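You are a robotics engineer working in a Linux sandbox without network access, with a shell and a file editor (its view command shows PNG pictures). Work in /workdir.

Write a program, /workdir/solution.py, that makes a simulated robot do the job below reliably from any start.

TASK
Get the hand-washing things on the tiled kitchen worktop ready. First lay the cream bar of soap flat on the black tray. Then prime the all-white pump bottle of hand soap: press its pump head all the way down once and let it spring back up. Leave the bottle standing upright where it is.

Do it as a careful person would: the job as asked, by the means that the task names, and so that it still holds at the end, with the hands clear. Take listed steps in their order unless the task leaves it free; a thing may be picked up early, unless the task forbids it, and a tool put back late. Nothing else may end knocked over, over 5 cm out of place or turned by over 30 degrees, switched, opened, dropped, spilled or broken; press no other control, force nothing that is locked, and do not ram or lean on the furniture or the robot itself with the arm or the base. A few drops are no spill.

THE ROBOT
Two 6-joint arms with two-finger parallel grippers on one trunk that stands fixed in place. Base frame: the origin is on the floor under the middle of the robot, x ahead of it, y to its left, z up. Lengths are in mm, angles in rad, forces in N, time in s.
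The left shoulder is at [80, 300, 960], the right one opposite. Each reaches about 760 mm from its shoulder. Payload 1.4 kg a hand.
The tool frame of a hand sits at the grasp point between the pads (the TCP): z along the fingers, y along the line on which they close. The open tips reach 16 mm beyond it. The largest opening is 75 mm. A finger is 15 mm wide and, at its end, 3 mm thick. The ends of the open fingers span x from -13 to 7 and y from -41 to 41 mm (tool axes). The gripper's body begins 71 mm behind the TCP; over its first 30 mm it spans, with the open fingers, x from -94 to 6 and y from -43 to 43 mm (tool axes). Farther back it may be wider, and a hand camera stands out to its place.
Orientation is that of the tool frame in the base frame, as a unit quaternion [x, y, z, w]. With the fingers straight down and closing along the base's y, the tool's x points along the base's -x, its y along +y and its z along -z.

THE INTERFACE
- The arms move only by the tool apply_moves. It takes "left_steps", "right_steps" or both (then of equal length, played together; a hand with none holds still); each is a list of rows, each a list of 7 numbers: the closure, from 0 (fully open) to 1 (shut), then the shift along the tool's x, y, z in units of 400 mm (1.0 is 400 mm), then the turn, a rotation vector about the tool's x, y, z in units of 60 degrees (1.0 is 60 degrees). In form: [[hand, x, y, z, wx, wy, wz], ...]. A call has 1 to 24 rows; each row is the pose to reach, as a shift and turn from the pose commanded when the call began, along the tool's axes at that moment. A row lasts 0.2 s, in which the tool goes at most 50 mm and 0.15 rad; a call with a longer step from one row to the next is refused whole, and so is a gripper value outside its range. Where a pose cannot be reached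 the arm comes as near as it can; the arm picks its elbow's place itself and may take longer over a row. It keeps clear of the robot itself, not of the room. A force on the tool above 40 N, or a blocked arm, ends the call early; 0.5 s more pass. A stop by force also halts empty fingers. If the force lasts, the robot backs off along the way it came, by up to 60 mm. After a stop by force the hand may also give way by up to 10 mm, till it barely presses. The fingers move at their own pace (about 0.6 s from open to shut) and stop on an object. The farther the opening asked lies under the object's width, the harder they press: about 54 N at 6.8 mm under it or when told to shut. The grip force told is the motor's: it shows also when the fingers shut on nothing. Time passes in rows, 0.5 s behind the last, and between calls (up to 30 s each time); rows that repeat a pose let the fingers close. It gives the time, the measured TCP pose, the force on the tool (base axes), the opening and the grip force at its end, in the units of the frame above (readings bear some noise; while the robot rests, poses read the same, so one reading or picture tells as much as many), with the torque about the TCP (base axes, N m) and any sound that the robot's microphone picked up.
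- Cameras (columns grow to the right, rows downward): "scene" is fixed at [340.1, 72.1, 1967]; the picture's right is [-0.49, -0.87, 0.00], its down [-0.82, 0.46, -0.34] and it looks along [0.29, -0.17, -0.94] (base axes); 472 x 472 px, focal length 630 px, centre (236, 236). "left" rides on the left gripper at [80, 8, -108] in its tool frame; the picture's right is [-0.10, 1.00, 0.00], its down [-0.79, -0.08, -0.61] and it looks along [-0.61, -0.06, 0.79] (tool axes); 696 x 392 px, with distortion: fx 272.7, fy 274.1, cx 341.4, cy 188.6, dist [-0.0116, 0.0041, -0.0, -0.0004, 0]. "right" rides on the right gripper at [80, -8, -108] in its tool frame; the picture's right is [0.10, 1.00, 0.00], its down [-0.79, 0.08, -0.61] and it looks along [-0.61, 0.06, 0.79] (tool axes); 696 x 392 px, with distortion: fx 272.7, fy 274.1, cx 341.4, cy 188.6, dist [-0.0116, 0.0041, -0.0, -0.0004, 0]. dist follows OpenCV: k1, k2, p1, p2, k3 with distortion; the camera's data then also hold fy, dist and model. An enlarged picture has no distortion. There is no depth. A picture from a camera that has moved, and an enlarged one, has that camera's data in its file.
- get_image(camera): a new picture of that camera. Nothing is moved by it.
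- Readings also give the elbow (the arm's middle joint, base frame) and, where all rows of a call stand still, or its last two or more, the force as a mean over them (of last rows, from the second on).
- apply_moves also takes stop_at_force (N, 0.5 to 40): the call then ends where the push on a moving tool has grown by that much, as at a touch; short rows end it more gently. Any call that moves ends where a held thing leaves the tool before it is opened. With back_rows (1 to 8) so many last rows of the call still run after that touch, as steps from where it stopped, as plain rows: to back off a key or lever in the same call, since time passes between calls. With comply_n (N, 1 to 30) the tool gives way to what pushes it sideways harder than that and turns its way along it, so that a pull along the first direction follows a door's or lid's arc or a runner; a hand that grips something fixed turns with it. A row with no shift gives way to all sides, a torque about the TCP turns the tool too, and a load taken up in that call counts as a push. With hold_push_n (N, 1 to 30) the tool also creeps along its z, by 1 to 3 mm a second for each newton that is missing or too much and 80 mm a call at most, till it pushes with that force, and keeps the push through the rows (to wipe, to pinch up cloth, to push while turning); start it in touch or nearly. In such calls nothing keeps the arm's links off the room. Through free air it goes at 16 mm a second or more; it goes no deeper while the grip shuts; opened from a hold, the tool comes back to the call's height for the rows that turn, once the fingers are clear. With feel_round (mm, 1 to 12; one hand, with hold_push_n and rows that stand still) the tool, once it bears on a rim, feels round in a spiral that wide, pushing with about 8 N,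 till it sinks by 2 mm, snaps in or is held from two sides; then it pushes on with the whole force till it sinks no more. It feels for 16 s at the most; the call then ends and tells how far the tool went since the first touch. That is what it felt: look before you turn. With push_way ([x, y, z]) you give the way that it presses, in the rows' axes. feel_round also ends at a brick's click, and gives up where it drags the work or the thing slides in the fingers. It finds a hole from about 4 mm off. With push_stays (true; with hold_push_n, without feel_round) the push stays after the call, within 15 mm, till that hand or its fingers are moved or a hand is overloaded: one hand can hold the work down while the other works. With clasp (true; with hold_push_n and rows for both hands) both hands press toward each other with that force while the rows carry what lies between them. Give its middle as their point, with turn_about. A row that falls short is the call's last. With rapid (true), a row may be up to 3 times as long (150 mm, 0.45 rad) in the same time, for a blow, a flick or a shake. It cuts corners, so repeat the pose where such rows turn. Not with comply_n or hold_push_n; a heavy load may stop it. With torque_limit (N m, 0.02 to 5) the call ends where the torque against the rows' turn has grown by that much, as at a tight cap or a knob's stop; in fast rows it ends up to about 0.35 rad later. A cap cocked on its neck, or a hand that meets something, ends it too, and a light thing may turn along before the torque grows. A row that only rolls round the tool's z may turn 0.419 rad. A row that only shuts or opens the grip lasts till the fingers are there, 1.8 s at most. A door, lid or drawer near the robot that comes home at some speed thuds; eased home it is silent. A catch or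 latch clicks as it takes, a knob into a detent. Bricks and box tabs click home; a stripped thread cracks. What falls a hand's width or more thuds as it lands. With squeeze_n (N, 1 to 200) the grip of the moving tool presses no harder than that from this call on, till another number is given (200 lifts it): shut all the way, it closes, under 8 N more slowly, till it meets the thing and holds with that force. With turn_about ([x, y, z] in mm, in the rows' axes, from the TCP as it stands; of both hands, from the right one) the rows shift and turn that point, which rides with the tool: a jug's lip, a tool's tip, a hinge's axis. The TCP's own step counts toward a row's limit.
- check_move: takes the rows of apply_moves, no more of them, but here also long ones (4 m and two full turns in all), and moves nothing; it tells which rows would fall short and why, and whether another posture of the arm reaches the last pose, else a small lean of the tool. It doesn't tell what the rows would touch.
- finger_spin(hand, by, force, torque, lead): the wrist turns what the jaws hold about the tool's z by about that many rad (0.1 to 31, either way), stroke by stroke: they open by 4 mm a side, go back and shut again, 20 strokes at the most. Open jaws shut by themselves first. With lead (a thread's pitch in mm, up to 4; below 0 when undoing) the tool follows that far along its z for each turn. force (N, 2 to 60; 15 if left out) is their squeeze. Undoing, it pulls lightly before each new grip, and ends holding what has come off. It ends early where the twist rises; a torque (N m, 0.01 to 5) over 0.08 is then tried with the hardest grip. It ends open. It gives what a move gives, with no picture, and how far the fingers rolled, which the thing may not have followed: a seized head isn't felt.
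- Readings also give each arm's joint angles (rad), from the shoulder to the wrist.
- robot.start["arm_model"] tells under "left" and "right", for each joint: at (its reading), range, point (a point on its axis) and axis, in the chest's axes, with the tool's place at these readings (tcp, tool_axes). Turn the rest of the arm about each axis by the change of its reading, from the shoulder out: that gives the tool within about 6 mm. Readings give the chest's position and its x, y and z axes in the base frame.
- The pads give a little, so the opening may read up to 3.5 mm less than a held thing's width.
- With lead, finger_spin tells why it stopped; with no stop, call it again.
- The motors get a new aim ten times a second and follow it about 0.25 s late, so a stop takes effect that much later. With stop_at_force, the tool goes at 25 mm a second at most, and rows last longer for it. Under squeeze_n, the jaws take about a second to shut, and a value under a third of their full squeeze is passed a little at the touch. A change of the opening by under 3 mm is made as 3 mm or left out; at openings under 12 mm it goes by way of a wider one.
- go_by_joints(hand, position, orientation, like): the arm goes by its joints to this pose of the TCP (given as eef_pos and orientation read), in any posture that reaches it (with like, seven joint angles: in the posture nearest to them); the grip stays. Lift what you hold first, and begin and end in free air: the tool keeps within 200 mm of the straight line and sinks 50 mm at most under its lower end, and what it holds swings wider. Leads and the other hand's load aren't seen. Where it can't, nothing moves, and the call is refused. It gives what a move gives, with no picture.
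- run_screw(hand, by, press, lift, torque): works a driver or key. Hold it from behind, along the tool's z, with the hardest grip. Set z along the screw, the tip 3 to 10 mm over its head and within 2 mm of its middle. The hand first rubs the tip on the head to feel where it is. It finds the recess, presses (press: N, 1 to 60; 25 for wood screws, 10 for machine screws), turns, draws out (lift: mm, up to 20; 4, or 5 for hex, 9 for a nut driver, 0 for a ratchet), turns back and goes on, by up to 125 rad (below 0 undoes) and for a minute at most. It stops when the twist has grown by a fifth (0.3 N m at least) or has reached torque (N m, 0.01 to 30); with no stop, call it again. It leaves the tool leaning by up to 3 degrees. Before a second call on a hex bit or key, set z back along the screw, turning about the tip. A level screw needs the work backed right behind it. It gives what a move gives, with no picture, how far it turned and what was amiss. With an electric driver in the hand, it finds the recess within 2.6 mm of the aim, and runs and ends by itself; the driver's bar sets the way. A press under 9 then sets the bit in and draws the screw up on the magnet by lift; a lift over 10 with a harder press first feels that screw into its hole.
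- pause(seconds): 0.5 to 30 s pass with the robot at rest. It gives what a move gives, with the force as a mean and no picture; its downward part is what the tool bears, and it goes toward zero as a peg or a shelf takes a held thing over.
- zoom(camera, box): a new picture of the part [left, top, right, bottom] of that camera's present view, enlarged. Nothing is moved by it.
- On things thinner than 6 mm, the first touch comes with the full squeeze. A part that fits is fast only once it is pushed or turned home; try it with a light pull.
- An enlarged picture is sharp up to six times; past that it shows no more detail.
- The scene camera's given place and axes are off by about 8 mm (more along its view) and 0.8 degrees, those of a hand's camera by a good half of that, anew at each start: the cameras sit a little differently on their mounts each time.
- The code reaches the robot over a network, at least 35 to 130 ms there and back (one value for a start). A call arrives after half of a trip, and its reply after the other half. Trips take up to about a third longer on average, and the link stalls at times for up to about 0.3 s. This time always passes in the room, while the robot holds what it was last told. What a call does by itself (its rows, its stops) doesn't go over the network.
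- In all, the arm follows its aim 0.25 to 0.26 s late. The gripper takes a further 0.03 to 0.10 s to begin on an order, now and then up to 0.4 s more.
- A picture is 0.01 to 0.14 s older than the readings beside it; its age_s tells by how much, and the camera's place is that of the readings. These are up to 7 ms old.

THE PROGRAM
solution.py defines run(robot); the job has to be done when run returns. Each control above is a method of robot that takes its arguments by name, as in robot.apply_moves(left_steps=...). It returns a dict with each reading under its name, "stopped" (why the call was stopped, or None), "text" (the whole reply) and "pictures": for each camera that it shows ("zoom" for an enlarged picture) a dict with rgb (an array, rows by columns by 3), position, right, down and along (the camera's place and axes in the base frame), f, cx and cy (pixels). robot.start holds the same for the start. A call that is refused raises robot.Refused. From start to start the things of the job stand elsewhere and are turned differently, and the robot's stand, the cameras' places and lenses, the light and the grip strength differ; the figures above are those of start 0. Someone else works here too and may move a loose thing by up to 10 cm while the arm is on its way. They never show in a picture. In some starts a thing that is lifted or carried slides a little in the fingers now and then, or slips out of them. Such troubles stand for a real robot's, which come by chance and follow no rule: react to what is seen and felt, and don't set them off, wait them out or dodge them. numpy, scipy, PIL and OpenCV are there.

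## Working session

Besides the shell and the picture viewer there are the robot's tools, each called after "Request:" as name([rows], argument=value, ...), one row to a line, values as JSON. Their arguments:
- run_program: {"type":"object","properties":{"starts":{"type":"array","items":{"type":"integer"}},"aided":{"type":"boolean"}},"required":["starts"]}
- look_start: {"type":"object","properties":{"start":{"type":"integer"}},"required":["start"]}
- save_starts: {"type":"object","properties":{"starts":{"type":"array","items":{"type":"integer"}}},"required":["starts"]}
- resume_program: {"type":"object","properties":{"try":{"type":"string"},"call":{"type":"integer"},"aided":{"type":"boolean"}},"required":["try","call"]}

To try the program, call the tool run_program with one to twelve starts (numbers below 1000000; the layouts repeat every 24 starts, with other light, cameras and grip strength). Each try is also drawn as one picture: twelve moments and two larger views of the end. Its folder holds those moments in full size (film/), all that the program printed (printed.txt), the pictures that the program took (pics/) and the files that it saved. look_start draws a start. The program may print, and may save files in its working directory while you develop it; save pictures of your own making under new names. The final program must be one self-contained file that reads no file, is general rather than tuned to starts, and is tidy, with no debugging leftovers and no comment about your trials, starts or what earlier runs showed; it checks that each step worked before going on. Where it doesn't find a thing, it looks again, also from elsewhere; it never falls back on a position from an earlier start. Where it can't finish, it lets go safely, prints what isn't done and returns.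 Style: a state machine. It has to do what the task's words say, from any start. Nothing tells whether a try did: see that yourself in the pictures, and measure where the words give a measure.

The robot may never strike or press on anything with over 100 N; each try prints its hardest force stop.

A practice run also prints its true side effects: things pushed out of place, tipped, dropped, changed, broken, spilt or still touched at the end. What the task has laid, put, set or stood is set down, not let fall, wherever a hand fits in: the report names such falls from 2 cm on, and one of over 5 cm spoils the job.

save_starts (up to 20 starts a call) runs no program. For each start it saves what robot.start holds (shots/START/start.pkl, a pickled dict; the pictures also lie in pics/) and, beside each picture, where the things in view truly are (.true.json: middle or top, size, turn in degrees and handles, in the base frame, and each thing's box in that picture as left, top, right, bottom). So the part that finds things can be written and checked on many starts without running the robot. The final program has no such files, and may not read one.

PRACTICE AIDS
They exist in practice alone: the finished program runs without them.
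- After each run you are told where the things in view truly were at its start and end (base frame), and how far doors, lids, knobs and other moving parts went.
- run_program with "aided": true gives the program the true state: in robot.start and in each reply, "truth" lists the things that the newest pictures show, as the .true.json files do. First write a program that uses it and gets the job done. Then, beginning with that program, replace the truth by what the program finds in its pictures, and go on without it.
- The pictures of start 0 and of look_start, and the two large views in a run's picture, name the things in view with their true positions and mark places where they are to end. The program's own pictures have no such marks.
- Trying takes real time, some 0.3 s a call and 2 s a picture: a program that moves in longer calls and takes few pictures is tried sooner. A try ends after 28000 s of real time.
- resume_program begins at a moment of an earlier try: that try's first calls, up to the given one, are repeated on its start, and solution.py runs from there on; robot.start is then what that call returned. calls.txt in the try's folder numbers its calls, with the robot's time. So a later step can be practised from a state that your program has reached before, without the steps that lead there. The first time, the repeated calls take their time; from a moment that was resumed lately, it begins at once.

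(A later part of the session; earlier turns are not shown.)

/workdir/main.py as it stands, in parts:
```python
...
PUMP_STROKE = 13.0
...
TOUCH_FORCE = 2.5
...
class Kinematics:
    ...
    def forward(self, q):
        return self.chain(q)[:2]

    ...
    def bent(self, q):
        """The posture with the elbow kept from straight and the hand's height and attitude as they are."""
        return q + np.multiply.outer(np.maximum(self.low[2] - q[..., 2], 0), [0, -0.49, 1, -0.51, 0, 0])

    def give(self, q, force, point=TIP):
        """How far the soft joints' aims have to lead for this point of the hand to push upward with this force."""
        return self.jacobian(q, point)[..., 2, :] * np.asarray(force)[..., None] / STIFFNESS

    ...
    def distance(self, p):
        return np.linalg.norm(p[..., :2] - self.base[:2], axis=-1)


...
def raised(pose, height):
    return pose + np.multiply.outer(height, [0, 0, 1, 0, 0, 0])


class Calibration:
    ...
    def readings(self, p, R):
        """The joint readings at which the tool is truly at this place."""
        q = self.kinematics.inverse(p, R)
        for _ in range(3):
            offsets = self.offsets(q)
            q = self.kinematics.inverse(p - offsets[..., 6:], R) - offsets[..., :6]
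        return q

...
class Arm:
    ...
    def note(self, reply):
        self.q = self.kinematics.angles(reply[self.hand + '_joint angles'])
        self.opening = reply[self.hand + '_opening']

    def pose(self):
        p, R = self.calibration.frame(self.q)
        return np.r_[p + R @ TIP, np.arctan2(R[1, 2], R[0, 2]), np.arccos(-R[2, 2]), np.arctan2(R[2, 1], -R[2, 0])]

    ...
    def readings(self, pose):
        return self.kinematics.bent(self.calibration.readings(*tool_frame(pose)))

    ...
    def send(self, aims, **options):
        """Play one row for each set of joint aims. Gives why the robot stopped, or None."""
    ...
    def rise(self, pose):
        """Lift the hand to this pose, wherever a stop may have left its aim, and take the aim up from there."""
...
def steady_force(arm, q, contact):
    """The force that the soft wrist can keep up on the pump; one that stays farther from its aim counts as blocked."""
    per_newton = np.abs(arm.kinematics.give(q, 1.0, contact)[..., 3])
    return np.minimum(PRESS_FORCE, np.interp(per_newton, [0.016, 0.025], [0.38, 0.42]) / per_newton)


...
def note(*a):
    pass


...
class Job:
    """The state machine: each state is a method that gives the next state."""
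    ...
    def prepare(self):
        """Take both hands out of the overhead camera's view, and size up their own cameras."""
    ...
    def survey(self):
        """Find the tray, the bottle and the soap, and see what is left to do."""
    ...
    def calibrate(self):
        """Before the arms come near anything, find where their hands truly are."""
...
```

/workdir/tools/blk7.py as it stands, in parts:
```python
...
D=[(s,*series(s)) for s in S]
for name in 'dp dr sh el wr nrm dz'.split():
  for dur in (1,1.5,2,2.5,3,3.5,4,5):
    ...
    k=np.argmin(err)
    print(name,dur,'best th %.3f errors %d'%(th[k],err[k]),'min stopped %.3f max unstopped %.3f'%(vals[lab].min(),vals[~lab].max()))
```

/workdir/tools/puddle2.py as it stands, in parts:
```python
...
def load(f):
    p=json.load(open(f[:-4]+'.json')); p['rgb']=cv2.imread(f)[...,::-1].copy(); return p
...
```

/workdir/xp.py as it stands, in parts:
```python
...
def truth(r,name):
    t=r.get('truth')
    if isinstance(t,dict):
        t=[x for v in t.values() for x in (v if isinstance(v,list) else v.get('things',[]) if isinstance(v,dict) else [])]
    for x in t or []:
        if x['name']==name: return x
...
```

```bash
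cd /workdir && cat > tools/blk8.py <<'EOF'
exec(open('/workdir/tools/blk7.py').read().split("for name in")[0])
D=[d for d in D if d[2]['el'].max()<0.4 and d[2]['dz'].max()>100]
print(len(D))
def feats(dur):
    w=int(dur*10); F=[];lab=[]
    for s,t,m in D:
        n=len(s['aims']); r=s['stop']; incall=0<r<n
        F.append([np.lib.stride_tricks.sliding_window_view(m[k][t<=(r if incall else n-1)],w+1).min(1).max() for k in 'dp dr sh el wr nrm dz'.split()]); lab.append(incall)
    return np.array(F),np.array(lab)
for dur in (1.5,2,2.5,3):
    F,lab=feats(dur)
    for j,name in enumerate('dp dr sh el wr nrm dz'.split()):
        vals=F[:,j]; th=np.sort(vals); err=[((vals>=x)!=lab).sum() for x in th]; k=np.argmin(err)
        print(name,dur,'best th %.3f errors %d'%(th[k],err[k]),'min stopped %.3f max unstopped %.3f'%(vals[lab].min(),vals[~lab].max()))
F,lab=feats(2)
import matplotlib; matplotlib.use('Agg')
import matplotlib.pyplot as plt
fig,ax=plt.subplots(1,3,figsize=(16,6))
for a,(i,j) in zip(ax,[(4,2),(4,3),(1,0)]):
    a.scatter(F[~lab,i],F[~lab,j],c='g',s=10); a.scatter(F[lab,i],F[lab,j],c='r',s=14,marker='x'); n='dp dr sh el wr nrm dz'.split(); a.set_xlabel(n[i]); a.set_ylabel(n[j])
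ax[0].set_xlim(.25,.55);ax[1].set_xlim(.25,.55);ax[2].set_xlim(.5,1)
plt.savefig('/workdir/view/blk.png',dpi=75)
EOF
python3 tools/blk8.py
```

```text
250
dp 1.5 best th 299.180 errors 25 min stopped 234.540 max unstopped 323.436
dr 1.5 best th 0.765 errors 15 min stopped 0.688 max unstopped 0.836
sh 1.5 best th 0.194 errors 25 min stopped 0.163 max unstopped 0.203
el 1.5 best th 0.173 errors 20 min stopped 0.159 max unstopped 0.195
wr 1.5 best th 0.423 errors 17 min stopped 0.336 max unstopped 0.470
nrm 1.5 best th 0.475 errors 17 min stopped 0.418 max unstopped 0.537
dz 1.5 best th 288.952 errors 28 min stopped 201.833 max unstopped 311.308
dp 2 best th 282.353 errors 19 min stopped 234.540 max unstopped 292.127
dr 2 best th 0.725 errors 12 min stopped 0.688 max unstopped 0.763
sh 2 best th 0.194 errors 31 min stopped 0.161 max unstopped 0.203
el 2 best th 0.166 errors 16 min stopped 0.153 max unstopped 0.176
wr 2 best th 0.394 errors 13 min stopped 0.336 max unstopped 0.413
nrm 2 best th 0.456 errors 12 min stopped 0.418 max unstopped 0.475
dz 2 best th 289.765 errors 27 min stopped 199.665 max unstopped 284.686
dp 2.5 best th 282.353 errors 24 min stopped 234.540 max unstopped 290.631
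dr 2.5 best th 0.729 errors 12 min stopped 0.683 max unstopped 0.763
sh 2.5 best th 0.196 errors 36 min stopped 0.156 max unstopped 0.198
el 2.5 best th 0.166 errors 21 min stopped 0.153 max unstopped 0.176
wr 2.5 best th 0.395 errors 14 min stopped 0.336 max unstopped 0.413
nrm 2.5 best th 0.456 errors 13 min stopped 0.418 max unstopped 0.475
dz 2.5 best th 274.700 errors 29 min stopped 197.439 max unstopped 281.673
dp 3 best th 282.353 errors 32 min stopped 226.832 max unstopped 290.631
dr 3 best th 0.726 errors 23 min stopped 0.647 max unstopped 0.763
sh 3 best th 0.196 errors 41 min stopped 0.146 max unstopped 0.195
el 3 best th 0.166 errors 28 min stopped 0.144 max unstopped 0.176
wr 3 best th 0.395 errors 23 min stopped 0.320 max unstopped 0.413
nrm 3 best th 0.455 errors 22 min stopped 0.396 max unstopped 0.475
dz 3 best th 287.705 errors 35 min stopped 195.155 max unstopped 281.673Traceback (most recent call last):
  File "/workdir/tools/blk8.py", line 16, in <module>
    import matplotlib; matplotlib.use('Agg')
    ^^^^^^^^^^^^^^^^^
ModuleNotFoundError: No module named 'matplotlib'
```

```bash
cd /workdir && cat > tools/blk9.py <<'EOF'
exec(open('/workdir/tools/blk7.py').read().split("for name in")[0])
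D=[d for d in D if d[2]['el'].max()<0.4 and d[2]['dz'].max()>100]
rows=[]
for s,t,m in D:
    n=len(s['aims']); r=s['stop']; incall=0<r<n
    f=[np.lib.stride_tricks.sliding_window_view(m[k][t<=(r if incall else n-1)],21).min(1).max() for k in 'dp dr sh el wr nrm'.split()]
    K=s['K']; q=s['q0']; p,R=K.forward(q)
    rows.append((f[1],s['run'],incall,r,s['rapid'],np.array(f),np.degrees(q[[2,3,4]]),K.distance(p)))
rows.sort(key=lambda r:r[0])
for r in rows:
    if 0.66<r[0]<0.8: print(r[1].ljust(14),'STOP %2d'%r[3] if r[2] else '       ','R' if r[4] else ' ',np.round(r[5],3).tolist(),np.round(r[6]).tolist(),round(r[7]))
EOF
python3 tools/blk9.py
```

```text
069_start4818            [191.926, 0.661, 0.17, 0.148, 0.337, 0.406] [97.0, -28.0, 59.0] 549
072_start4818          R [191.441, 0.661, 0.169, 0.148, 0.337, 0.405] [97.0, -29.0, 59.0] 549
069_start4812            [218.643, 0.662, 0.191, 0.161, 0.318, 0.406] [60.0, -12.0, -60.0] 636
072_start4812          R [218.944, 0.663, 0.191, 0.161, 0.318, 0.406] [60.0, -12.0, -60.0] 636
069_start4813            [210.569, 0.665, 0.187, 0.154, 0.329, 0.409] [74.0, -21.0, 59.0] 608
064_start17            R [257.163, 0.666, 0.161, 0.15, 0.355, 0.417] [47.0, -15.0, 19.0] 727
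039_start6               [193.529, 0.666, 0.17, 0.149, 0.347, 0.415] [102.0, -31.0, 56.0] 539
060_start2419            [204.434, 0.667, 0.184, 0.152, 0.329, 0.407] [80.0, -23.0, -61.0] 594
073_start4803          R [209.184, 0.67, 0.186, 0.153, 0.33, 0.41] [77.0, -19.0, -60.0] 603
065_start2426          R [215.818, 0.671, 0.186, 0.153, 0.339, 0.418] [76.0, -17.0, -56.0] 611
045_start6               [193.896, 0.671, 0.17, 0.15, 0.351, 0.418] [102.0, -32.0, 56.0] 537
072_start4810          R [212.12, 0.672, 0.181, 0.15, 0.339, 0.413] [78.0, -23.0, -57.0] 610
071_start4817          R [256.814, 0.673, 0.162, 0.155, 0.357, 0.421] [44.0, -13.0, -24.0] 726
071_start4817          R [257.714, 0.673, 0.163, 0.152, 0.358, 0.422] [45.0, -15.0, -24.0] 726
071_start4817          R [256.952, 0.674, 0.162, 0.153, 0.357, 0.422] [45.0, -14.0, -24.0] 725
071_start4817          R [257.077, 0.674, 0.162, 0.153, 0.358, 0.422] [45.0, -14.0, -24.0] 726
090_start7202          R [217.995, 0.674, 0.188, 0.155, 0.339, 0.42] [74.0, -16.0, -55.0] 613
071_start4822          R [265.993, 0.674, 0.156, 0.147, 0.371, 0.428] [45.0, -20.0, 3.0] 741
081_start7208          R [214.296, 0.675, 0.184, 0.153, 0.338, 0.416] [76.0, -19.0, -56.0] 610
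071_start4823          R [239.192, 0.675, 0.175, 0.157, 0.344, 0.417] [51.0, -14.0, 45.0] 687
086_start9617          R [259.522, 0.675, 0.163, 0.148, 0.365, 0.426] [50.0, -17.0, -18.0] 724
071_start4822          R [267.28, 0.675, 0.157, 0.147, 0.371, 0.428] [44.0, -21.0, 3.0] 743
076_start7219            [214.073, 0.675, 0.177, 0.15, 0.341, 0.413] [76.0, -20.0, 54.0] 615
071_start4822          R [267.025, 0.675, 0.156, 0.148, 0.371, 0.428] [44.0, -20.0, 3.0] 744
071_start4822          R [267.477, 0.675, 0.156, 0.149, 0.37, 0.428] [43.0, -20.0, 3.0] 744
070_start4817          R [257.632, 0.675, 0.164, 0.15, 0.362, 0.425] [47.0, -16.0, -24.0] 723
073_start4800          R [258.675, 0.675, 0.165, 0.152, 0.359, 0.424] [48.0, -11.0, 18.0] 722
071_start4823          R [239.301, 0.675, 0.175, 0.157, 0.344, 0.417] [50.0, -14.0, 45.0] 688
078_start7217          R [259.33, 0.676, 0.163, 0.147, 0.365, 0.426] [50.0, -17.0, 19.0] 724
090_start7203          R [215.357, 0.676, 0.185, 0.153, 0.339, 0.417] [76.0, -17.0, 56.0] 610
070_start4817          R [257.876, 0.676, 0.162, 0.155, 0.359, 0.424] [45.0, -14.0, -24.0] 725
070_start4817          R [257.786, 0.676, 0.163, 0.155, 0.359, 0.424] [45.0, -14.0, -24.0] 725
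076_start7217            [261.732, 0.676, 0.163, 0.153, 0.361, 0.424] [46.0, -15.0, -19.0] 730
065_start2441          R [258.56, 0.676, 0.163, 0.147, 0.364, 0.426] [51.0, -17.0, 20.0] 722
072_start4809          R [215.359, 0.676, 0.185, 0.153, 0.339, 0.416] [76.0, -19.0, -56.0] 612
055_start1026            [200.35, 0.676, 0.167, 0.148, 0.36, 0.423] [102.0, -32.0, -52.0] 546
071_start4823          R [240.631, 0.676, 0.175, 0.158, 0.343, 0.417] [50.0, -14.0, 45.0] 690
083_start9617            [259.906, 0.676, 0.162, 0.15, 0.363, 0.425] [49.0, -15.0, -18.0] 725
070_start4817          R [258.765, 0.677, 0.163, 0.156, 0.359, 0.424] [44.0, -13.0, -24.0] 727
058_start2406            [195.858, 0.677, 0.17, 0.15, 0.356, 0.422] [103.0, -31.0, 55.0] 536
071_start4823          R [239.333, 0.677, 0.174, 0.156, 0.345, 0.417] [51.0, -14.0, 44.0] 688
070_start4817          R [259.439, 0.677, 0.163, 0.157, 0.358, 0.423] [43.0, -13.0, -24.0] 728
071_start4822          R [267.808, 0.678, 0.158, 0.148, 0.373, 0.431] [45.0, -20.0, 3.0] 741
070_start4823          R [241.509, 0.678, 0.176, 0.157, 0.346, 0.419] [50.0, -15.0, 44.0] 690
069_start4817            [258.481, 0.678, 0.164, 0.152, 0.361, 0.424] [46.0, -16.0, -24.0] 725
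071_start4822          R [268.288, 0.678, 0.158, 0.147, 0.373, 0.431] [45.0, -21.0, 3.0] 742
071_start4817          R [258.906, 0.678, 0.163, 0.156, 0.359, 0.424] [43.0, -14.0, -24.0] 727
070_start4822          R [268.51, 0.679, 0.157, 0.15, 0.372, 0.43] [44.0, -20.0, 4.0] 743
065_start2439          R [242.679, 0.679, 0.17, 0.155, 0.351, 0.42] [52.0, -19.0, -42.0] 694
083_start9622            [269.71, 0.679, 0.156, 0.152, 0.371, 0.43] [42.0, -19.0, 3.0] 746
070_start4822          R [269.26, 0.679, 0.158, 0.147, 0.374, 0.431] [45.0, -22.0, 3.0] 744
078_start7222          R [268.965, 0.679, 0.156, 0.153, 0.371, 0.43] [41.0, -18.0, 2.0] 745
069_start4823            [241.182, 0.679, 0.176, 0.157, 0.346, 0.419] [50.0, -15.0, 45.0] 690
086_start9622          R [270.401, 0.679, 0.157, 0.151, 0.37, 0.43] [42.0, -20.0, 3.0] 747
070_start4822          R [269.275, 0.679, 0.157, 0.15, 0.371, 0.43] [43.0, -20.0, 3.0] 745
070_start4822          R [269.115, 0.679, 0.156, 0.152, 0.371, 0.43] [42.0, -19.0, 4.0] 745
069_start4822            [268.76, 0.679, 0.155, 0.152, 0.371, 0.43] [42.0, -19.0, 3.0] 745
076_start7222            [270.58, 0.679, 0.157, 0.152, 0.37, 0.43] [41.0, -20.0, 2.0] 748
078_start7220          R [268.265, 0.679, 0.154, 0.155, 0.37, 0.43] [40.0, -15.0, -1.0] 747
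071_start4823          R [239.996, 0.679, 0.176, 0.157, 0.346, 0.419] [51.0, -14.0, 45.0] 687
070_start4822          R [269.942, 0.679, 0.156, 0.153, 0.37, 0.43] [41.0, -19.0, 3.0] 747
071_start4823          R [239.92, 0.68, 0.176, 0.157, 0.346, 0.419] [51.0, -14.0, 45.0] 687
071_start4817          R [261.776, 0.68, 0.154, 0.176, 0.349, 0.42] [33.0, -8.0, -24.0] 738
083_start9620            [268.141, 0.68, 0.154, 0.154, 0.372, 0.431] [41.0, -16.0, -2.0] 747
065_start2444          R [268.784, 0.68, 0.157, 0.149, 0.374, 0.432] [42.0, -18.0, 1.0] 747
076_start7220            [268.923, 0.68, 0.154, 0.158, 0.368, 0.429] [38.0, -15.0, -0.0] 749
070_start4823          R [240.739, 0.68, 0.175, 0.159, 0.345, 0.419] [50.0, -13.0, 45.0] 689
070_start4820          R [269.055, 0.68, 0.154, 0.157, 0.369, 0.429] [39.0, -15.0, 1.0] 749
070_start4820          R [269.408, 0.68, 0.153, 0.161, 0.366, 0.428] [37.0, -14.0, 2.0] 750
069_start4820            [269.359, 0.68, 0.152, 0.162, 0.366, 0.428] [36.0, -14.0, 1.0] 750
065_start2446          R [269.781, 0.68, 0.157, 0.149, 0.373, 0.432] [43.0, -21.0, 4.0] 745
070_start4820          R [269.653, 0.68, 0.154, 0.159, 0.367, 0.429] [37.0, -15.0, 2.0] 750
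070_start4823          R [239.711, 0.68, 0.175, 0.158, 0.346, 0.419] [50.0, -13.0, 45.0] 687
070_start4823          R [240.008, 0.68, 0.176, 0.158, 0.346, 0.419] [50.0, -14.0, 45.0] 688
073_start4815          R [243.185, 0.68, 0.175, 0.153, 0.35, 0.421] [52.0, -22.0, -44.0] 694
065_start2447          R [243.95, 0.68, 0.177, 0.159, 0.345, 0.419] [48.0, -14.0, 44.0] 694
070_start4823          R [239.846, 0.68, 0.175, 0.156, 0.347, 0.419] [51.0, -15.0, 45.0] 688
043_start21              [192.489, 0.68, 0.168, 0.15, 0.353, 0.419] [105.0, -33.0, 57.0] 529
057_start1134            [200.139, 0.681, 0.168, 0.148, 0.359, 0.423] [102.0, -31.0, -53.0] 545
069_start4815            [242.554, 0.681, 0.176, 0.159, 0.345, 0.419] [49.0, -16.0, 45.0] 692
061_start6               [192.645, 0.681, 0.166, 0.144, 0.369, 0.43] [102.0, -32.0, 57.0] 537
070_start4820          R [271.394, 0.681, 0.151, 0.166, 0.363, 0.427] [34.0, -14.0, 1.0] 755
070_start4820          R [270.681, 0.681, 0.153, 0.16, 0.367, 0.429] [36.0, -15.0, 1.0] 753
076_start7216            [243.918, 0.681, 0.177, 0.155, 0.348, 0.42] [48.0, -19.0, 45.0] 697
064_start20            R [268.147, 0.681, 0.154, 0.157, 0.371, 0.431] [39.0, -14.0, -1.0] 746
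065_start2440          R [243.284, 0.682, 0.176, 0.155, 0.348, 0.42] [49.0, -19.0, -44.0] 696
064_start22            R [269.531, 0.682, 0.157, 0.149, 0.375, 0.433] [44.0, -21.0, 4.0] 744
035_start22              [269.917, 0.682, 0.158, 0.148, 0.376, 0.434] [44.0, -21.0, 3.0] 745
043_start18              [200.076, 0.682, 0.167, 0.147, 0.36, 0.424] [102.0, -32.0, 53.0] 547
069_start4816            [245.703, 0.682, 0.177, 0.156, 0.347, 0.42] [48.0, -18.0, 43.0] 699
062_start2420          R [270.143, 0.683, 0.155, 0.156, 0.371, 0.432] [39.0, -16.0, -2.0] 749
076_start7223            [241.548, 0.683, 0.178, 0.161, 0.343, 0.418] [48.0, -13.0, -46.0] 690
062_start2422          R [270.363, 0.683, 0.157, 0.152, 0.374, 0.433] [43.0, -19.0, 3.0] 744
060_start2418            [202.073, 0.684, 0.169, 0.149, 0.359, 0.424] [100.0, -31.0, 52.0] 551
060_start2421            [193.977, 0.684, 0.168, 0.15, 0.356, 0.421] [105.0, -34.0, 56.0] 530
073_start4811          R [229.436, 0.684, 0.193, 0.162, 0.337, 0.422] [59.0, -12.0, -56.0] 646
061_start21              [191.609, 0.684, 0.164, 0.15, 0.358, 0.422] [104.0, -33.0, 57.0] 529
069_start4814            [249.085, 0.685, 0.173, 0.16, 0.347, 0.421] [44.0, -22.0, 42.0] 706
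076_start7215            [242.36, 0.686, 0.18, 0.156, 0.345, 0.42] [48.0, -19.0, 47.0] 692
076_start7214            [250.494, 0.686, 0.173, 0.158, 0.349, 0.421] [45.0, -21.0, 41.0] 707
043_start19              [214.125, 0.686, 0.185, 0.154, 0.348, 0.423] [82.0, -24.0, -56.0] 598
065_start2438          R [250.152, 0.687, 0.173, 0.153, 0.352, 0.423] [48.0, -25.0, 40.0] 706
081_start7207  STOP 12 R [234.54, 0.688, 0.189, 0.163, 0.336, 0.418] [50.0, -15.0, -55.0] 670
037_start2               [220.665, 0.688, 0.188, 0.154, 0.349, 0.427] [78.0, -19.0, 55.0] 610
058_start2403            [216.948, 0.69, 0.187, 0.154, 0.35, 0.427] [80.0, -21.0, -56.0] 603
064_start2             R [221.681, 0.691, 0.188, 0.155, 0.35, 0.429] [77.0, -17.0, 55.0] 611
081_start7211          R [224.414, 0.692, 0.19, 0.159, 0.338, 0.419] [62.0, -14.0, 58.0] 641
035_start0               [264.543, 0.693, 0.167, 0.156, 0.372, 0.436] [52.0, -10.0, 11.0] 717
064_start23    STOP 14 R [245.015, 0.695, 0.179, 0.159, 0.355, 0.428] [50.0, -14.0, 45.0] 689
064_start14            R [251.401, 0.695, 0.174, 0.156, 0.355, 0.427] [47.0, -23.0, 41.0] 705
059_start2409            [220.267, 0.695, 0.182, 0.153, 0.361, 0.433] [83.0, -22.0, -52.0] 603
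064_start17            R [265.764, 0.695, 0.168, 0.151, 0.376, 0.439] [50.0, -17.0, 19.0] 723
058_start2410            [221.233, 0.696, 0.186, 0.155, 0.359, 0.434] [81.0, -23.0, 53.0] 605
061_start2               [220.89, 0.696, 0.188, 0.15, 0.357, 0.433] [77.0, -18.0, 55.0] 612
039_start10              [221.307, 0.696, 0.185, 0.153, 0.36, 0.433] [82.0, -26.0, 53.0] 606
055_start123             [221.978, 0.697, 0.188, 0.156, 0.355, 0.432] [79.0, -19.0, -53.0] 608
060_start2409            [223.858, 0.697, 0.184, 0.154, 0.361, 0.435] [80.0, -21.0, -52.0] 612
059_start2413            [222.508, 0.697, 0.189, 0.156, 0.359, 0.435] [78.0, -22.0, 54.0] 610
059_start2433            [224.119, 0.698, 0.185, 0.154, 0.361, 0.435] [79.0, -20.0, -52.0] 612
060_start2481            [224.661, 0.699, 0.183, 0.153, 0.363, 0.435] [80.0, -21.0, -50.0] 613
039_start12              [234.605, 0.699, 0.194, 0.162, 0.353, 0.435] [65.0, -15.0, -53.0] 641
037_start3               [221.99, 0.7, 0.186, 0.153, 0.36, 0.434] [81.0, -22.0, -53.0] 606
055_start1064            [221.465, 0.7, 0.187, 0.154, 0.36, 0.434] [81.0, -23.0, 54.0] 606
059_start2457            [222.96, 0.701, 0.187, 0.155, 0.359, 0.434] [81.0, -21.0, 53.0] 607
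058_start2408            [224.014, 0.702, 0.186, 0.155, 0.36, 0.434] [80.0, -22.0, 52.0] 609
045_start8               [221.873, 0.702, 0.186, 0.153, 0.36, 0.434] [82.0, -24.0, 53.0] 607
045_start9               [225.58, 0.702, 0.183, 0.154, 0.362, 0.435] [79.0, -20.0, -50.0] 615
058_start2402            [222.705, 0.704, 0.185, 0.153, 0.361, 0.435] [81.0, -21.0, 52.0] 609
039_start13              [227.92, 0.704, 0.184, 0.154, 0.363, 0.435] [77.0, -22.0, -51.0] 622
043_start8               [221.072, 0.705, 0.184, 0.152, 0.361, 0.434] [82.0, -24.0, 53.0] 606
058_start2401            [237.704, 0.705, 0.195, 0.17, 0.341, 0.429] [50.0, -14.0, -57.0] 663
058_start2404            [225.389, 0.706, 0.187, 0.155, 0.361, 0.435] [77.0, -21.0, -53.0] 617
045_start12              [234.427, 0.706, 0.194, 0.162, 0.356, 0.438] [66.0, -15.0, -53.0] 639
059_start2412            [234.316, 0.706, 0.194, 0.162, 0.357, 0.438] [66.0, -16.0, -53.0] 638
043_start11              [237.852, 0.706, 0.191, 0.159, 0.361, 0.439] [66.0, -16.0, -50.0] 647
045_start13              [227.592, 0.707, 0.183, 0.153, 0.364, 0.435] [77.0, -22.0, -51.0] 622
043_start17              [273.988, 0.708, 0.17, 0.154, 0.385, 0.448] [50.0, -16.0, -12.0] 728
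037_start4               [225.332, 0.708, 0.186, 0.155, 0.361, 0.435] [77.0, -21.0, -53.0] 617
060_start2417            [272.504, 0.708, 0.171, 0.154, 0.384, 0.447] [49.0, -16.0, -17.0] 727
057_start1156            [225.276, 0.708, 0.189, 0.156, 0.36, 0.436] [76.0, -20.0, -55.0] 617
055_start1036            [225.017, 0.709, 0.189, 0.156, 0.36, 0.436] [77.0, -22.0, -55.0] 617
058_start2400            [269.032, 0.71, 0.171, 0.158, 0.38, 0.446] [48.0, -10.0, -19.0] 721
061_start2420            [280.103, 0.71, 0.162, 0.16, 0.388, 0.45] [39.0, -16.0, -2.0] 749
037_start0               [270.452, 0.71, 0.172, 0.159, 0.378, 0.445] [47.0, -10.0, -20.0] 724
043_start15              [254.257, 0.711, 0.18, 0.163, 0.368, 0.442] [49.0, -16.0, -42.0] 695
060_start2422            [281.555, 0.712, 0.164, 0.158, 0.39, 0.451] [41.0, -19.0, 2.0] 747
039_start20              [279.105, 0.712, 0.163, 0.157, 0.392, 0.453] [41.0, -16.0, -1.0] 746
045_start20              [279.979, 0.712, 0.163, 0.158, 0.391, 0.452] [41.0, -17.0, -2.0] 747
060_start2420            [281.388, 0.712, 0.165, 0.153, 0.394, 0.454] [42.0, -21.0, -2.0] 748
043_start22              [281.478, 0.712, 0.165, 0.153, 0.393, 0.453] [44.0, -22.0, 4.0] 745
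059_start2416            [259.065, 0.713, 0.181, 0.162, 0.369, 0.442] [49.0, -15.0, -38.0] 702
039_start23              [252.956, 0.713, 0.185, 0.164, 0.365, 0.441] [49.0, -14.0, 45.0] 691
037_start5     STOP 12   [248.764, 0.714, 0.191, 0.166, 0.361, 0.441] [50.0, -13.0, -50.0] 681
045_start23              [252.815, 0.714, 0.185, 0.165, 0.365, 0.441] [49.0, -14.0, 45.0] 691
043_start16              [257.57, 0.714, 0.182, 0.163, 0.367, 0.441] [48.0, -14.0, -40.0] 699
033_start22              [281.575, 0.714, 0.165, 0.155, 0.394, 0.455] [43.0, -21.0, 3.0] 745
035_start22              [282.349, 0.714, 0.167, 0.152, 0.395, 0.455] [45.0, -23.0, 3.0] 745
064_start20            R [280.424, 0.714, 0.163, 0.159, 0.392, 0.454] [40.0, -16.0, -1.0] 747
058_start2411            [237.151, 0.714, 0.189, 0.159, 0.362, 0.439] [66.0, -16.0, 51.0] 647
037_start7               [246.7, 0.715, 0.191, 0.166, 0.36, 0.44] [54.0, -12.0, -50.0] 672
064_start22    STOP 14 R [282.353, 0.716, 0.166, 0.153, 0.395, 0.456] [44.0, -21.0, 3.0] 744
058_start2407  STOP 12   [247.748, 0.716, 0.191, 0.167, 0.359, 0.44] [53.0, -12.0, -49.0] 674
060_start2423            [249.108, 0.716, 0.186, 0.161, 0.367, 0.441] [52.0, -16.0, -46.0] 684
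061_start2412            [233.045, 0.716, 0.194, 0.151, 0.372, 0.447] [66.0, -16.0, -53.0] 640
058_start2405  STOP 11   [248.916, 0.718, 0.193, 0.167, 0.36, 0.441] [48.0, -14.0, -51.0] 681
059_start2415            [253.692, 0.719, 0.185, 0.164, 0.366, 0.442] [49.0, -16.0, 45.0] 693
059_start2414            [259.53, 0.719, 0.177, 0.16, 0.373, 0.444] [48.0, -20.0, 39.0] 704
045_start14              [257.296, 0.721, 0.178, 0.161, 0.372, 0.444] [48.0, -20.0, 41.0] 701
037_start1               [244.198, 0.721, 0.194, 0.171, 0.356, 0.44] [53.0, -15.0, -53.0] 665
061_start2422            [281.66, 0.722, 0.166, 0.144, 0.412, 0.467] [43.0, -21.0, 3.0] 745
035_start0               [276.183, 0.725, 0.175, 0.157, 0.393, 0.458] [53.0, -13.0, 12.0] 718
029_start22    STOP  9   [283.637, 0.725, 0.161, 0.171, 0.392, 0.457] [39.0, -13.0, 3.0] 745
033_start0     STOP 13   [274.078, 0.725, 0.174, 0.155, 0.396, 0.46] [54.0, -12.0, 11.0] 716
035_start14              [265.409, 0.729, 0.184, 0.168, 0.371, 0.448] [45.0, -22.0, 41.0] 707
064_start17    STOP 14 R [277.469, 0.729, 0.176, 0.157, 0.396, 0.461] [50.0, -17.0, 20.0] 724
064_start23    STOP 14 R [256.552, 0.73, 0.188, 0.167, 0.374, 0.451] [49.0, -13.0, 45.0] 690
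064_start14            R [264.841, 0.73, 0.184, 0.164, 0.375, 0.45] [45.0, -22.0, 41.0] 707
035_start22              [292.127, 0.74, 0.173, 0.156, 0.411, 0.472] [45.0, -24.0, 3.0] 744
035_start22              [290.631, 0.744, 0.172, 0.159, 0.413, 0.475] [46.0, -21.0, 3.0] 740
035_start0     STOP 10   [284.95, 0.749, 0.182, 0.157, 0.411, 0.476] [56.0, -16.0, 12.0] 717
033_start3               [234.53, 0.751, 0.203, 0.165, 0.385, 0.467] [78.0, -20.0, 56.0] 607
029_start3     STOP 15   [252.477, 0.756, 0.163, 0.159, 0.433, 0.49] [95.0, -15.0, -1.0] 590
087_start9617  STOP 14 R [287.32, 0.757, 0.181, 0.16, 0.414, 0.48] [50.0, -17.0, -18.0] 724
036_start0     STOP 12   [283.995, 0.759, 0.185, 0.171, 0.403, 0.475] [43.0, -10.0, -26.0] 724
033_start14    STOP 13   [270.922, 0.76, 0.188, 0.171, 0.394, 0.469] [46.0, -19.0, 41.0] 703
087_start9622  STOP 14 R [298.287, 0.76, 0.175, 0.163, 0.422, 0.485] [43.0, -20.0, 2.0] 745
064_start23    STOP 14 R [266.52, 0.762, 0.196, 0.173, 0.394, 0.473] [50.0, -13.0, 44.0] 688
035_start14              [275.662, 0.763, 0.193, 0.172, 0.391, 0.47] [47.0, -23.0, 41.0] 704
036_start3     STOP 12   [239.932, 0.769, 0.202, 0.167, 0.401, 0.48] [81.0, -21.0, -53.0] 604
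035_start22    STOP  9   [307.38, 0.784, 0.183, 0.163, 0.437, 0.501] [47.0, -24.0, 3.0] 742
030_start22    STOP 10   [305.211, 0.788, 0.175, 0.181, 0.431, 0.5] [39.0, -13.0, 3.0] 745
036_start1     STOP 11   [264.497, 0.789, 0.212, 0.182, 0.394, 0.483] [53.0, -15.0, -53.0] 665
035_start14    STOP  9   [283.829, 0.791, 0.2, 0.176, 0.408, 0.489] [48.0, -23.0, 41.0] 703
030_start3     STOP 10   [263.3, 0.793, 0.171, 0.164, 0.458, 0.516] [96.0, -16.0, -1.0] 589
```

```bash
cd /workdir && cat exp_need2.py; echo ------; cat exp_full.py; echo -----; cat exp_stair.py; echo ----; cat tools/need.py; cat dev.py
```

```text
"""Practice only: the pump's force law from light static holds, and the force of the program's stroke."""
import sys
sys.path.insert(0,'/workdir')
import dev,main,pickle
from main import *
def exp(robot):
    J=Job(robot); J.prepare(); J.survey(); J.calibrate(); J.survey(); J.aim(); J.touch()
    arm=J.arm; k=arm.kinematics; h=arm.hand; out={'stairs':[]}
    depth=lambda: robot.truth['hand soap pump']['now']
    def aims(touch,contact,F):
        F=np.asarray(F,float); sunk=arm.readings(raised(touch,-np.minimum(F-TOUCH_FORCE,PUMP_STROKE-1)))
        return sunk+k.give(sunk,-F,contact)
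    def again(touch):
        arm.rise(raised(touch,20)); arm.settle(J.over_pump(0,18),3); J.touch()
    for rep in range(2):
        touch,contact=arm.pose(),J.pump.contact; g=abs(k.give(arm.q,1.0,contact)[3]); S=[]
        for G in np.linspace(TOUCH_FORCE*g+0.012,0.15,8):
            aim=aims(touch,contact,[G/g])[0]
            st=arm.send(arm.aim+np.outer([0.5,1,1,1],aim-arm.aim))
            if st: break
            S.append((G/g,depth(),(aim-arm.q)[3],robot.last[h+'_mean force'][2],0,g))
        out['stairs'].append(np.array(S))
        if st: arm.note(robot.pause(seconds=1))
        else: arm.bear_down(touch,TOUCH_FORCE,20)
        again(touch)
    touch,contact=arm.pose(),J.pump.contact
    steady=float(steady_force(arm,arm.q,contact))
    st=arm.send(aims(touch,contact,np.interp(range(1,14),[0,9],[TOUCH_FORCE,steady]))); r=robot.last
    out.update(steady=steady,mean=r.get(h+'_mean force'),stop=st,dist=float(k.distance(touch)),control=0,held=0)
    pickle.dump(out,open('need.pkl','wb'))
    arm.note(robot.pause(seconds=1)); arm.rise(raised(touch,25))
def run(robot):
    dev.run(robot,exp)
------
"""Practice only: one slow stroke in static steps of known depth, with many pictures of the tray at each."""
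import sys
sys.path.insert(0,'/workdir')
import dev,main,pickle
from main import *
def exp(robot):
    J=Job(robot); J.prepare(); J.survey(); J.calibrate(); J.survey()
    T=robot.truth; b=np.array(T['hand soap bottle']['centre'][:2]); d=T['hand soap pump']['centre'][:2]-b
    c=J.layout.bottle[:2]+45*d/np.linalg.norm(d)-J.overhead.correction[:2]; out={'c':c}
    def shots():
        ps=[]
        for _ in range(5):
            J.overhead.around(np.r_[c,TRAY_FLOOR]+J.overhead.correction,60); ps.append(robot.last['pictures']['zoom'])
        return ps
    out['before']=shots(); J.aim()
    arm,head=J.arm,J.pump.head; k=arm.kinematics
    side=np.sign(J.goal[3]-k.bearing(head)) or 1
    swing,tilt,beyond=combinations(side*np.arange(50,90,1),np.arange(88,95,2),[26,30])
    contact=np.c_[np.full(len(tilt),UNDERSIDE),0*tilt,TIP[2]-beyond]
    heading=k.bearing(head)+swing*DEG
    poses=poses_at(head+apply(attitude(heading,tilt*DEG),TIP-contact),heading,tilt*DEG)
    q=arm.readings(poses); ok=(k.slack(q)>0.04)&(J.layout.clearance(arm,raised(poses,-13),hand_balls(8),['pump'])>0)
    w=np.where(ok,np.abs(k.give(q,1.0,contact)).max(1),9); i=w.argmin()
    J.goal=poses[i]-np.r_[head,0,0,0]
    arm.move(J.over_pump(0,18),stride=10); arm.settle(J.over_pump(0,18),3); J.pump.sight(arm.picture())
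    J.touch(); touch,contact=arm.pose(),J.pump.contact; S=[]; stopped=None; first=arm.aim.copy()
    for F in np.arange(6,25,1.5):
        sunk=arm.readings(raised(touch,-min(F-TOUCH_FORCE,PUMP_STROKE-1)))
        aim=sunk+k.give(sunk,-F,contact)
        if np.abs(k.give(sunk,-F,contact)).max()>0.148: break
        stopped=arm.send(np.linspace(arm.aim,aim,4)[[1,2,3,3,3]])
        S.append((float(F),robot.truth['hand soap pump']['now']))
        if stopped or S[-1][1]>12.9: break
    print(S,stopped); out.update(steady=S[-1][0],peak=max(z for _,z in S))
    if not stopped: arm.send(np.linspace(arm.aim,first,12)[1:])
    arm.rise(raised(touch,25)); arm.move(J.over_pump(100,40),stride=12); J.retire()
    out['after']=shots(); pickle.dump(out,open('sat.pkl','wb'))
def run(robot):
    dev.run(robot,exp)
-----
import sys
sys.path.insert(0,'/workdir')
import dev,main
from main import *
def exp(robot):
    J=Job(robot); J.prepare(); J.survey(); J.calibrate(); J.survey(); J.aim(); J.touch()
    arm=J.arm; k=arm.kinematics; h=arm.hand
    def stair(tag,step,shape,**o):
        touch,contact=arm.pose(),J.pump.contact; g=abs(k.give(arm.q,1.0,contact)[3]); out=[]; st=None
        for G in np.arange(TOUCH_FORCE*g+step,0.40,step):
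            F=G/g; sunk=arm.readings(raised(touch,-min(F-TOUCH_FORCE,PUMP_STROKE-1)))
            aim=sunk+k.give(sunk,-F,contact); q0=arm.q
            st=arm.send(arm.aim+np.outer(shape,aim-arm.aim),**o); r=robot.last
            out.append('%.2f:%.1fmm/%.0fN/e%.3f'%(G,robot.truth['hand soap pump']['now'],r[h+'_force'][2],(aim-(q0 if st else arm.q))[3]))
            if st: break
        dev.say('M',tag,' '.join(out[-7:]),(st or 'ok')[11:60])
        if st: arm.note(robot.pause(seconds=1))
        else: arm.bear_down(touch,TOUCH_FORCE,20)
        arm.rise(raised(touch,20)); arm.settle(J.over_pump(0,18),3); J.touch()
    stair('fine',0.012,[1,1])
    stair('one row',0.02,[1])
    stair('coarse',0.04,[0.5,1,1,1])
    arm.rise(raised(arm.pose(),25))
def run(robot):
    dev.run(robot,exp)
----
import sys,glob,pickle,numpy as np
np.set_printoptions(precision=1,suppress=True,linewidth=200)
for d in sorted(glob.glob(f'/workdir/runs/{sys.argv[1]}_*')):
    try: o=pickle.load(open(d+'/need.pkl','rb'))
    except Exception as e: print(d,'no data'); continue
    need=[];needF=[]
    for S in o['stairs']:
        S=S[S[:,1]>0.3]
        a=np.polyfit(S[:,1],np.abs(S[:,2])/S[:,5],1); need.append(np.polyval(a,13))
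        b=np.polyfit(S[:,1],S[:,3],1); needF.append(np.polyval(b,13))
    print(d[-4:],'dist %.0f'%o['dist'],'seen to %.1f mm'%max(S[:,1].max() for S in o['stairs']),'need(aim)',np.array(need),'need(read)',np.array(needF),'| steady %.1f'%o['steady'],'read',o['mean'] and o['mean'][2],'| depth by latch %.1f'%(13+o['control']-o['held']),(o['stop'] or 'ok')[11:18])
"""Development wrapper: runs main.py, logs every call and state to files."""
import sys,pickle,time,traceback
import numpy as np
import main
np.set_printoptions(precision=1,suppress=True,linewidth=220)
LOG=[]; P6=np.array([1,1,1,1/main.DEG,1/main.DEG,1/main.DEG]); D=np.array([1,1,1/main.DEG])
def say(*a):
    with open('trace.txt','a') as f: print(*a,file=f)
class Spy:
    def __init__(s,r): s._r=r; s.start=r.start; s.Refused=r.Refused; s.n=0; s.truth={t['name']:t for t in r.start.get('truth') or []}; s.last=r.start
    def __getattr__(s,k):
        f=getattr(s._r,k)
        def g(**kw):
            r=f(**kw); s.n+=1; s.last=r
            for t in r.get('truth') or []: s.truth[t['name']]=t
            LOG.append(('call',k,kw,r))
            if r.get('stopped'): say('   STOP',s.n,r['stopped'][:110])
            snd=[f'{x}:{r[x]}' for x in r if 'sound' in x or 'hear' in x or 'short' in x]
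            if snd: say('   ',s.n,snd)
            return r
        return g
def wrap(cls,name,after):
    f=getattr(cls,name)
    def g(s,*a,**k):
        r=f(s,*a,**k); after(s,r,*a,**k); return r
    g.__name__=name; setattr(cls,name,g)
def tr(spy,n):
    t=spy.truth.get(n); return None if t is None else np.r_[t['centre'],t.get('yaw',0),t.get('tilt',0)]
def install(spy):
    A=main.Arm; J=main.Job
    f0=A.send
    def send(s,aims,**o):
        q0,a0=s.q.copy(),s.aim.copy(); r=f0(s,aims,**o); LOG.append(('send',s.hand,q0,a0,aims,s.q.copy(),r)); return r
    A.send=send
    f1=A.look
    def look(s,tiles):
        p0=s.pose(); t=time.time(); ok=f1(s,tiles); LOG.append(('look',s.hand,s.q.copy(),ok,None,None,spy.n,s.pose()))
        say('   look',spy.n,s.hand,ok,'pose',s.pose()*P6,'moved',(s.pose()-p0)*P6,'%.1fs'%(time.time()-t)); return ok
    A.look=look
    f2=A.picture
    def picture(s,box=None):
        v=f2(s,box); LOG.append(('pic',s.hand,s.q.copy(),v.p,v.R,spy.n,s.pose())); return v
    A.picture=picture
    f3=A.settle
    def settle(s,pose,*a,**k):
        e0=(s.pose()-pose)[:3]; n=spy.n; r=f3(s,pose,*a,**k); say('   settle',spy.n,e0,'->',(s.pose()-pose)*P6,spy.n-n); return r
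    A.settle=settle
    wrap(A,'grip',lambda s,r,c,**k: say('   grip',spy.n,s.hand,round(c,2),s.opening))
    for name in STATES:
        def mk(name):
            f=getattr(J,name)
            def g(s):
                t=time.time(); say('>',name,spy.n,s.arm.hand if s.arm else '',(s.hold if name=='pick' else ''),*([np.reshape(s.goal,(-1,6))*P6] if name in('pick','drag','put') else [s.goal*P6] if name=='press' else []))
                if s.layout: LOG.append(('state',name,spy.n,main.copy.deepcopy(s.layout),s.goal))
                try: r=f(s)
                except (main.Trouble,spy.Refused) as e: say('  TROUBLE',e); raise
                if name=='survey':
                    L=s.layout; say('   soap',L.soap*D,'tray',L.tray*D,'bottle',L.bottle*D,'| true',tr(spy,'bar of soap'),tr(spy,'lacquer tray'),tr(spy,'hand soap bottle'),'%.0fs'%(time.time()-t))
                return r
            g.__name__=name; setattr(J,name,g)
        if hasattr(J,name): mk(name)
STATES=['prepare','survey','choose','push','drag','pick','carry','put','press','touch','aim','calibrate','recover','search','give_up']
def run(robot,fn=None):
    spy=Spy(robot); install(spy); LOG.append(('start',robot.start))
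    main.say=say
    def note(*a):
        say('   ',spy.n,*[(x*P6 if len(x)==6 else x*D if a[0]!='pump' else x) if isinstance(x,np.ndarray) else round(float(x),2) if isinstance(x,(float,np.floating)) else x for x in a])
    main.note=note
    try: (fn or main.run)(spy)
    except Exception: say(traceback.format_exc()); print(traceback.format_exc()[-400:])
    finally: pickle.dump(LOG,open('log.pkl','wb'))
```

```bash
cd /workdir && for d in 076 077 079 080 083 084; do for r in runs/${d}_*; do echo "== $r"; grep -v '^ *$' $r/printed.txt | tail -4 | cut -c1-220; done; done | head -150
```

```text
== runs/076_start7214
== runs/076_start7215
== runs/076_start7216
== runs/076_start7217
== runs/076_start7218
== runs/076_start7219
== runs/076_start7220
== runs/076_start7221
== runs/076_start7222
== runs/076_start7223
== runs/077_start18
== runs/077_start6
== runs/077_start7206
== runs/079_start7217
steady 15.6 peak 21.2 None
== runs/079_start7220
steady 14.4 peak 21.2 None
== runs/079_start7222
steady 14.5 peak 21.2 None
== runs/080_start7217
steady 11.9 peak 16.2 None
== runs/080_start7220
steady 11.0 peak 16.2 None
== runs/080_start7222
steady 11.1 peak 16.2 None
== runs/083_start9617
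== runs/083_start9620
== runs/083_start9622
== runs/084_start9617
steady 12.8 peak 17.5 None
== runs/084_start9622
steady 11.9 peak 17.5 None
```

```bash
cd /workdir && for d in 076 077 083; do python3 tools/need.py $d; done 2>&1 | cut -c1-170; grep -h "pressed" runs/074_*/trace.txt runs/081_*/trace.txt 2>/dev/null | head -20
```

```text
7214 dist 750 seen to 5.8 mm need(aim) [16.4 15.4] need(read) [13.9 17.9] | steady 20.5 read 18.52 | depth by latch 13.0 row 13 
7215 dist 727 seen to 5.8 mm need(aim) [19.4 19.1] need(read) [17.3 17.8] | steady 21.5 read 20.19 | depth by latch 13.0 row 13 
7216 dist 705 seen to 5.6 mm need(aim) [19.9 17.5] need(read) [20.1 16.4] | steady 21.0 read 20.06 | depth by latch 13.0 row 13 
7217 dist 749 seen to 2.6 mm need(aim) [20.7 19.7] need(read) [13.8 26.1] | steady 18.5 read 18.44 | depth by latch 13.0 row 13 
7218 dist 567 seen to 5.2 mm need(aim) [21.9 22.3] need(read) [21.1 20.8] | steady 25.0 read 21.25 | depth by latch 13.0 row 13 
7219 dist 627 seen to 5.3 mm need(aim) [18.2 18.5] need(read) [21.1 20.9] | steady 23.1 read 21.52 | depth by latch 13.0 row 13 
7220 dist 765 seen to 2.9 mm need(aim) [13.6 17.4] need(read) [26.1 19.6] | steady 17.0 read 15.85 | depth by latch 13.0 row 13 
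7221 dist 555 seen to 5.9 mm need(aim) [17.7 17. ] need(read) [17.  16.7] | steady 23.7 read 21.56 | depth by latch 13.0 row 13 
7222 dist 795 seen to 4.1 mm need(aim) [16.6 18.3] need(read) [19.1 20.4] | steady 17.2 read 17.11 | depth by latch 13.0 row 13 
7223 dist 692 seen to 6.0 mm need(aim) [16.8 16.3] need(read) [18.4 12.9] | steady 21.6 read 19.75 | depth by latch 13.0 row 13 
/workdir/runs/077_start18 no data
/workdir/runs/077_start6 no data
/workdir/runs/077_start7206 no data
9617 dist 744 seen to 3.5 mm need(aim) [25. 21.] need(read) [12.  25.9] | steady 18.3 read 17.91 | depth by latch 13.0 row 13 
9620 dist 746 seen to 3.5 mm need(aim) [18.2 16. ] need(read) [25.  16.2] | steady 16.9 read 17.95 | depth by latch 13.0 row 13 
9622 dist 762 seen to 3.7 mm need(aim) [17.5 24. ] need(read) [26.6 14.7] | steady 17.1 read 16.74 | depth by latch 13.0 row 13 
```

```bash
cd /workdir && grep -l "go_by_joints" exp_*.py xp.py; head -3 exp_peak.py exp_peak2.py exp_sat.py exp_hold.py exp_top.py exp_step.py exp_force.py exp_drip.py | cut -c1-200; cat exp_peak2.py; cat exp_sat.py; python3 - <<'EOF'
import pickle,glob
L=pickle.load(open(glob.glob('/workdir/runs/081_start7207/log.pkl')[0],'rb'))
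for e in L:
    if e[0]=='call' and e[3].get('stopped'): print(e[3]['text'])
EOF
```

```text
xp.py
==> exp_peak.py <==
import sys
sys.path.insert(0,'/workdir')
import dev,main

==> exp_peak2.py <==
import sys
sys.path.insert(0,'/workdir')
import dev,main

==> exp_sat.py <==
"""Practice only: one stroke at a share of the program's force, with many pictures of the tray before and after."""
import sys
sys.path.insert(0,'/workdir')

==> exp_hold.py <==
import sys
sys.path.insert(0,'/workdir')
import dev,main

==> exp_top.py <==
import sys
sys.path.insert(0,'/workdir')
import dev,main,pickle

==> exp_step.py <==
import sys
sys.path.insert(0,'/workdir')
import dev,main,pickle

==> exp_force.py <==
import sys
sys.path.insert(0,'/workdir')
import dev,main

==> exp_drip.py <==
"""Practice only: the puddle after static holds of known depth."""
import sys
sys.path.insert(0,'/workdir')
import sys
sys.path.insert(0,'/workdir')
import dev,main
from main import *
def exp(robot):
    J=Job(robot); J.prepare(); J.survey(); J.calibrate(); J.survey(); J.aim(); J.touch()
    arm=J.arm; k=arm.kinematics; h=arm.hand
    def stroke(base,top,cap,**o):
        touch,contact=arm.pose(),J.pump.contact; g=abs(k.give(arm.q,1.0,contact)[3])
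        steady,peak=min(25,base/g),min(cap,top/g)
        F=np.interp(range(1,25),[0,9,11,12,13,24],[TOUCH_FORCE,steady,steady,peak,steady,TOUCH_FORCE])
        sunk=arm.readings(raised(touch,-np.minimum(F-TOUCH_FORCE,PUMP_STROKE-1)))
        t0=robot.pause(seconds=0.5)['clock']
        st=arm.send(sunk+k.give(sunk,-F,contact),**o); r=robot.last
        dev.say('M',base,top,'g %.4f'%g,'swing %.0f'%np.degrees(arm.q[4]),'F %.1f %.1f'%(steady,peak),'rad %.2f'%(peak*g),'t %.2f'%(r['clock']-t0),(st or 'ok')[11:18],(arm.pose()-touch)*dev.P6,dev.tr(robot,'hand soap bottle'))
        if st: arm.note(robot.pause(seconds=1))
        arm.rise(raised(touch,20)); arm.settle(J.over_pump(0,18),3); J.touch()
    stroke(0.40,0.60,28,rapid=True)
    stroke(0.42,0.64,30,rapid=True)
    stroke(0.44,0.68,32,rapid=True)
    arm.rise(raised(arm.pose(),25))
def run(robot):
    dev.run(robot,exp)
"""Practice only: one stroke at a share of the program's force, with many pictures of the tray before and after."""
import sys
sys.path.insert(0,'/workdir')
import dev,main,pickle
from main import *
def make(share,peak_share=None):
    def exp(robot):
        J=Job(robot); J.prepare(); J.survey(); J.calibrate(); J.survey()
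        T=robot.truth; b=np.array(T['hand soap bottle']['centre'][:2]); d=T['hand soap pump']['centre'][:2]-b
        c=J.layout.bottle[:2]+45*d/np.linalg.norm(d)-J.overhead.correction[:2]; out={'c':c,'share':share}
        def shots():
            ps=[]
            for _ in range(5):
                J.overhead.around(np.r_[c,TRAY_FLOOR]+J.overhead.correction,60); ps.append(robot.last['pictures']['zoom'])
            return ps
        out['before']=shots(); J.aim(); J.touch()
        arm=J.arm; touch,contact=arm.pose(),J.pump.contact
        steady=steady_force(arm,arm.q,contact); peak=min(PRESS_FORCE,1.5*steady)*(peak_share or share); steady=steady*share
        profile={0:TOUCH_FORCE,9:steady,11:steady,12:peak,13:steady,24:TOUCH_FORCE}
        forces=np.interp(range(1,25),list(profile),list(profile.values()))
        sunk=arm.readings(raised(touch,-np.minimum(forces-TOUCH_FORCE,PUMP_STROKE-1)))
        st=arm.send(sunk+arm.kinematics.give(sunk,-forces,contact),rapid=True)
        out.update(steady=float(steady),peak=float(peak),stop=st); print('steady %.1f peak %.1f'%(steady,peak),st)
        if st: arm.note(robot.pause(seconds=1))
        arm.rise(raised(touch,22)); arm.move(raised(drawn_back(touch,110),40),stride=15); J.retire()
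        out['after']=shots(); pickle.dump(out,open('sat.pkl','wb'))
    return lambda robot: dev.run(robot,exp)
clock: 63.9
left_eef_pos: [368.8, 353.5, 999.1]
left_orientation: [-0.086, 0.951, 0.028, 0.296]
left_force: [-0.2, 0.4, 0.6]
left_torque: [0.01, -0.02, -0.02]
left_opening: 75.0
left_finger_force: 0.1
left_joint angles: [-0.168, -0.227, 0.0, 2.019, 0.744, 1.58, 0.009]
left_elbow: [21.0, 293.0, 1217.0]
right_eef_pos: [711.4, -141.9, 1066.8]
right_orientation: [-0.349, 0.605, 0.325, 0.638]
right_force: [-8.8, -0.5, -0.1]
right_torque: [-0.01, -0.15, -0.01]
right_opening: 8.2
right_finger_force: 0.0
right_joint angles: [0.035, 0.935, 0.0, 0.929, -0.335, 0.614, -0.017]
right_elbow: [292.0, -292.1, 1116.8]
right joints allow a turn about the tool's z of: [2.094, -1.92]
chest position: [0.1, 0.1, 960.1]
chest axes: [[1.0, 0.0, 0.0], [0.0, 1.0, 0.0], [0.0, 0.0, 1.0]]
stops so far: 1
stopped in row 12 (right hand): the arm was blocked (hand on something outside); the commanded pose is now the measured one
```

```bash
cd /workdir && cat > exp_joint.py <<'EOF'
"""Practice only: static pushes on the pump, reached by the joints, with the true depth at each."""
import sys
sys.path.insert(0,'/workdir')
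import dev,main,pickle
from main import *
def exp(robot):
    J=Job(robot); J.prepare(); J.survey(); J.calibrate(); J.survey(); J.aim(); J.touch()
    arm=J.arm; k=arm.kinematics; h=arm.hand
    touch,contact=arm.pose(),J.pump.contact
    print('steady %.1f'%steady_force(arm,arm.q,contact),'dist %.0f'%k.distance(touch))
    for F in (5,7,10,13,16,19,22,25):
        sunk=arm.readings(raised(touch,-min(F-TOUCH_FORCE,PUMP_STROKE-1)))
        aim=k.bent(sunk+k.give(sunk,-F,contact)); p,R=k.forward(aim)
        try: r=robot.go_by_joints(hand=h,position=p.tolist(),orientation=Rotation.from_matrix(R).as_quat().tolist())
        except robot.Refused as e: print(F,'refused',str(e)[:150]); break
        arm.note(r); arm.aim=arm.q if r['stopped'] else aim
        robot.get_image(camera='scene')
        print(F,'depth',robot.truth['hand soap pump']['now'],'force',r[h+'_force'],'t',r['clock'],(r['stopped'] or '')[:80])
        if r['stopped']: break
    if not r['stopped']: arm.send(np.linspace(arm.aim,arm.readings(touch),16)[1:])
    arm.note(robot.pause(seconds=1)); arm.rise(raised(touch,25))
def run(robot):
    dev.run(robot,exp)
EOF
cat tools/sol_dev.py; printf "import sys\nsys.path.insert(0,'/workdir')\nfrom exp_joint import run\n" > solution.py
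```

```text
import sys
sys.path.insert(0,'/workdir')
import dev
def run(robot):
    dev.run(robot)
```

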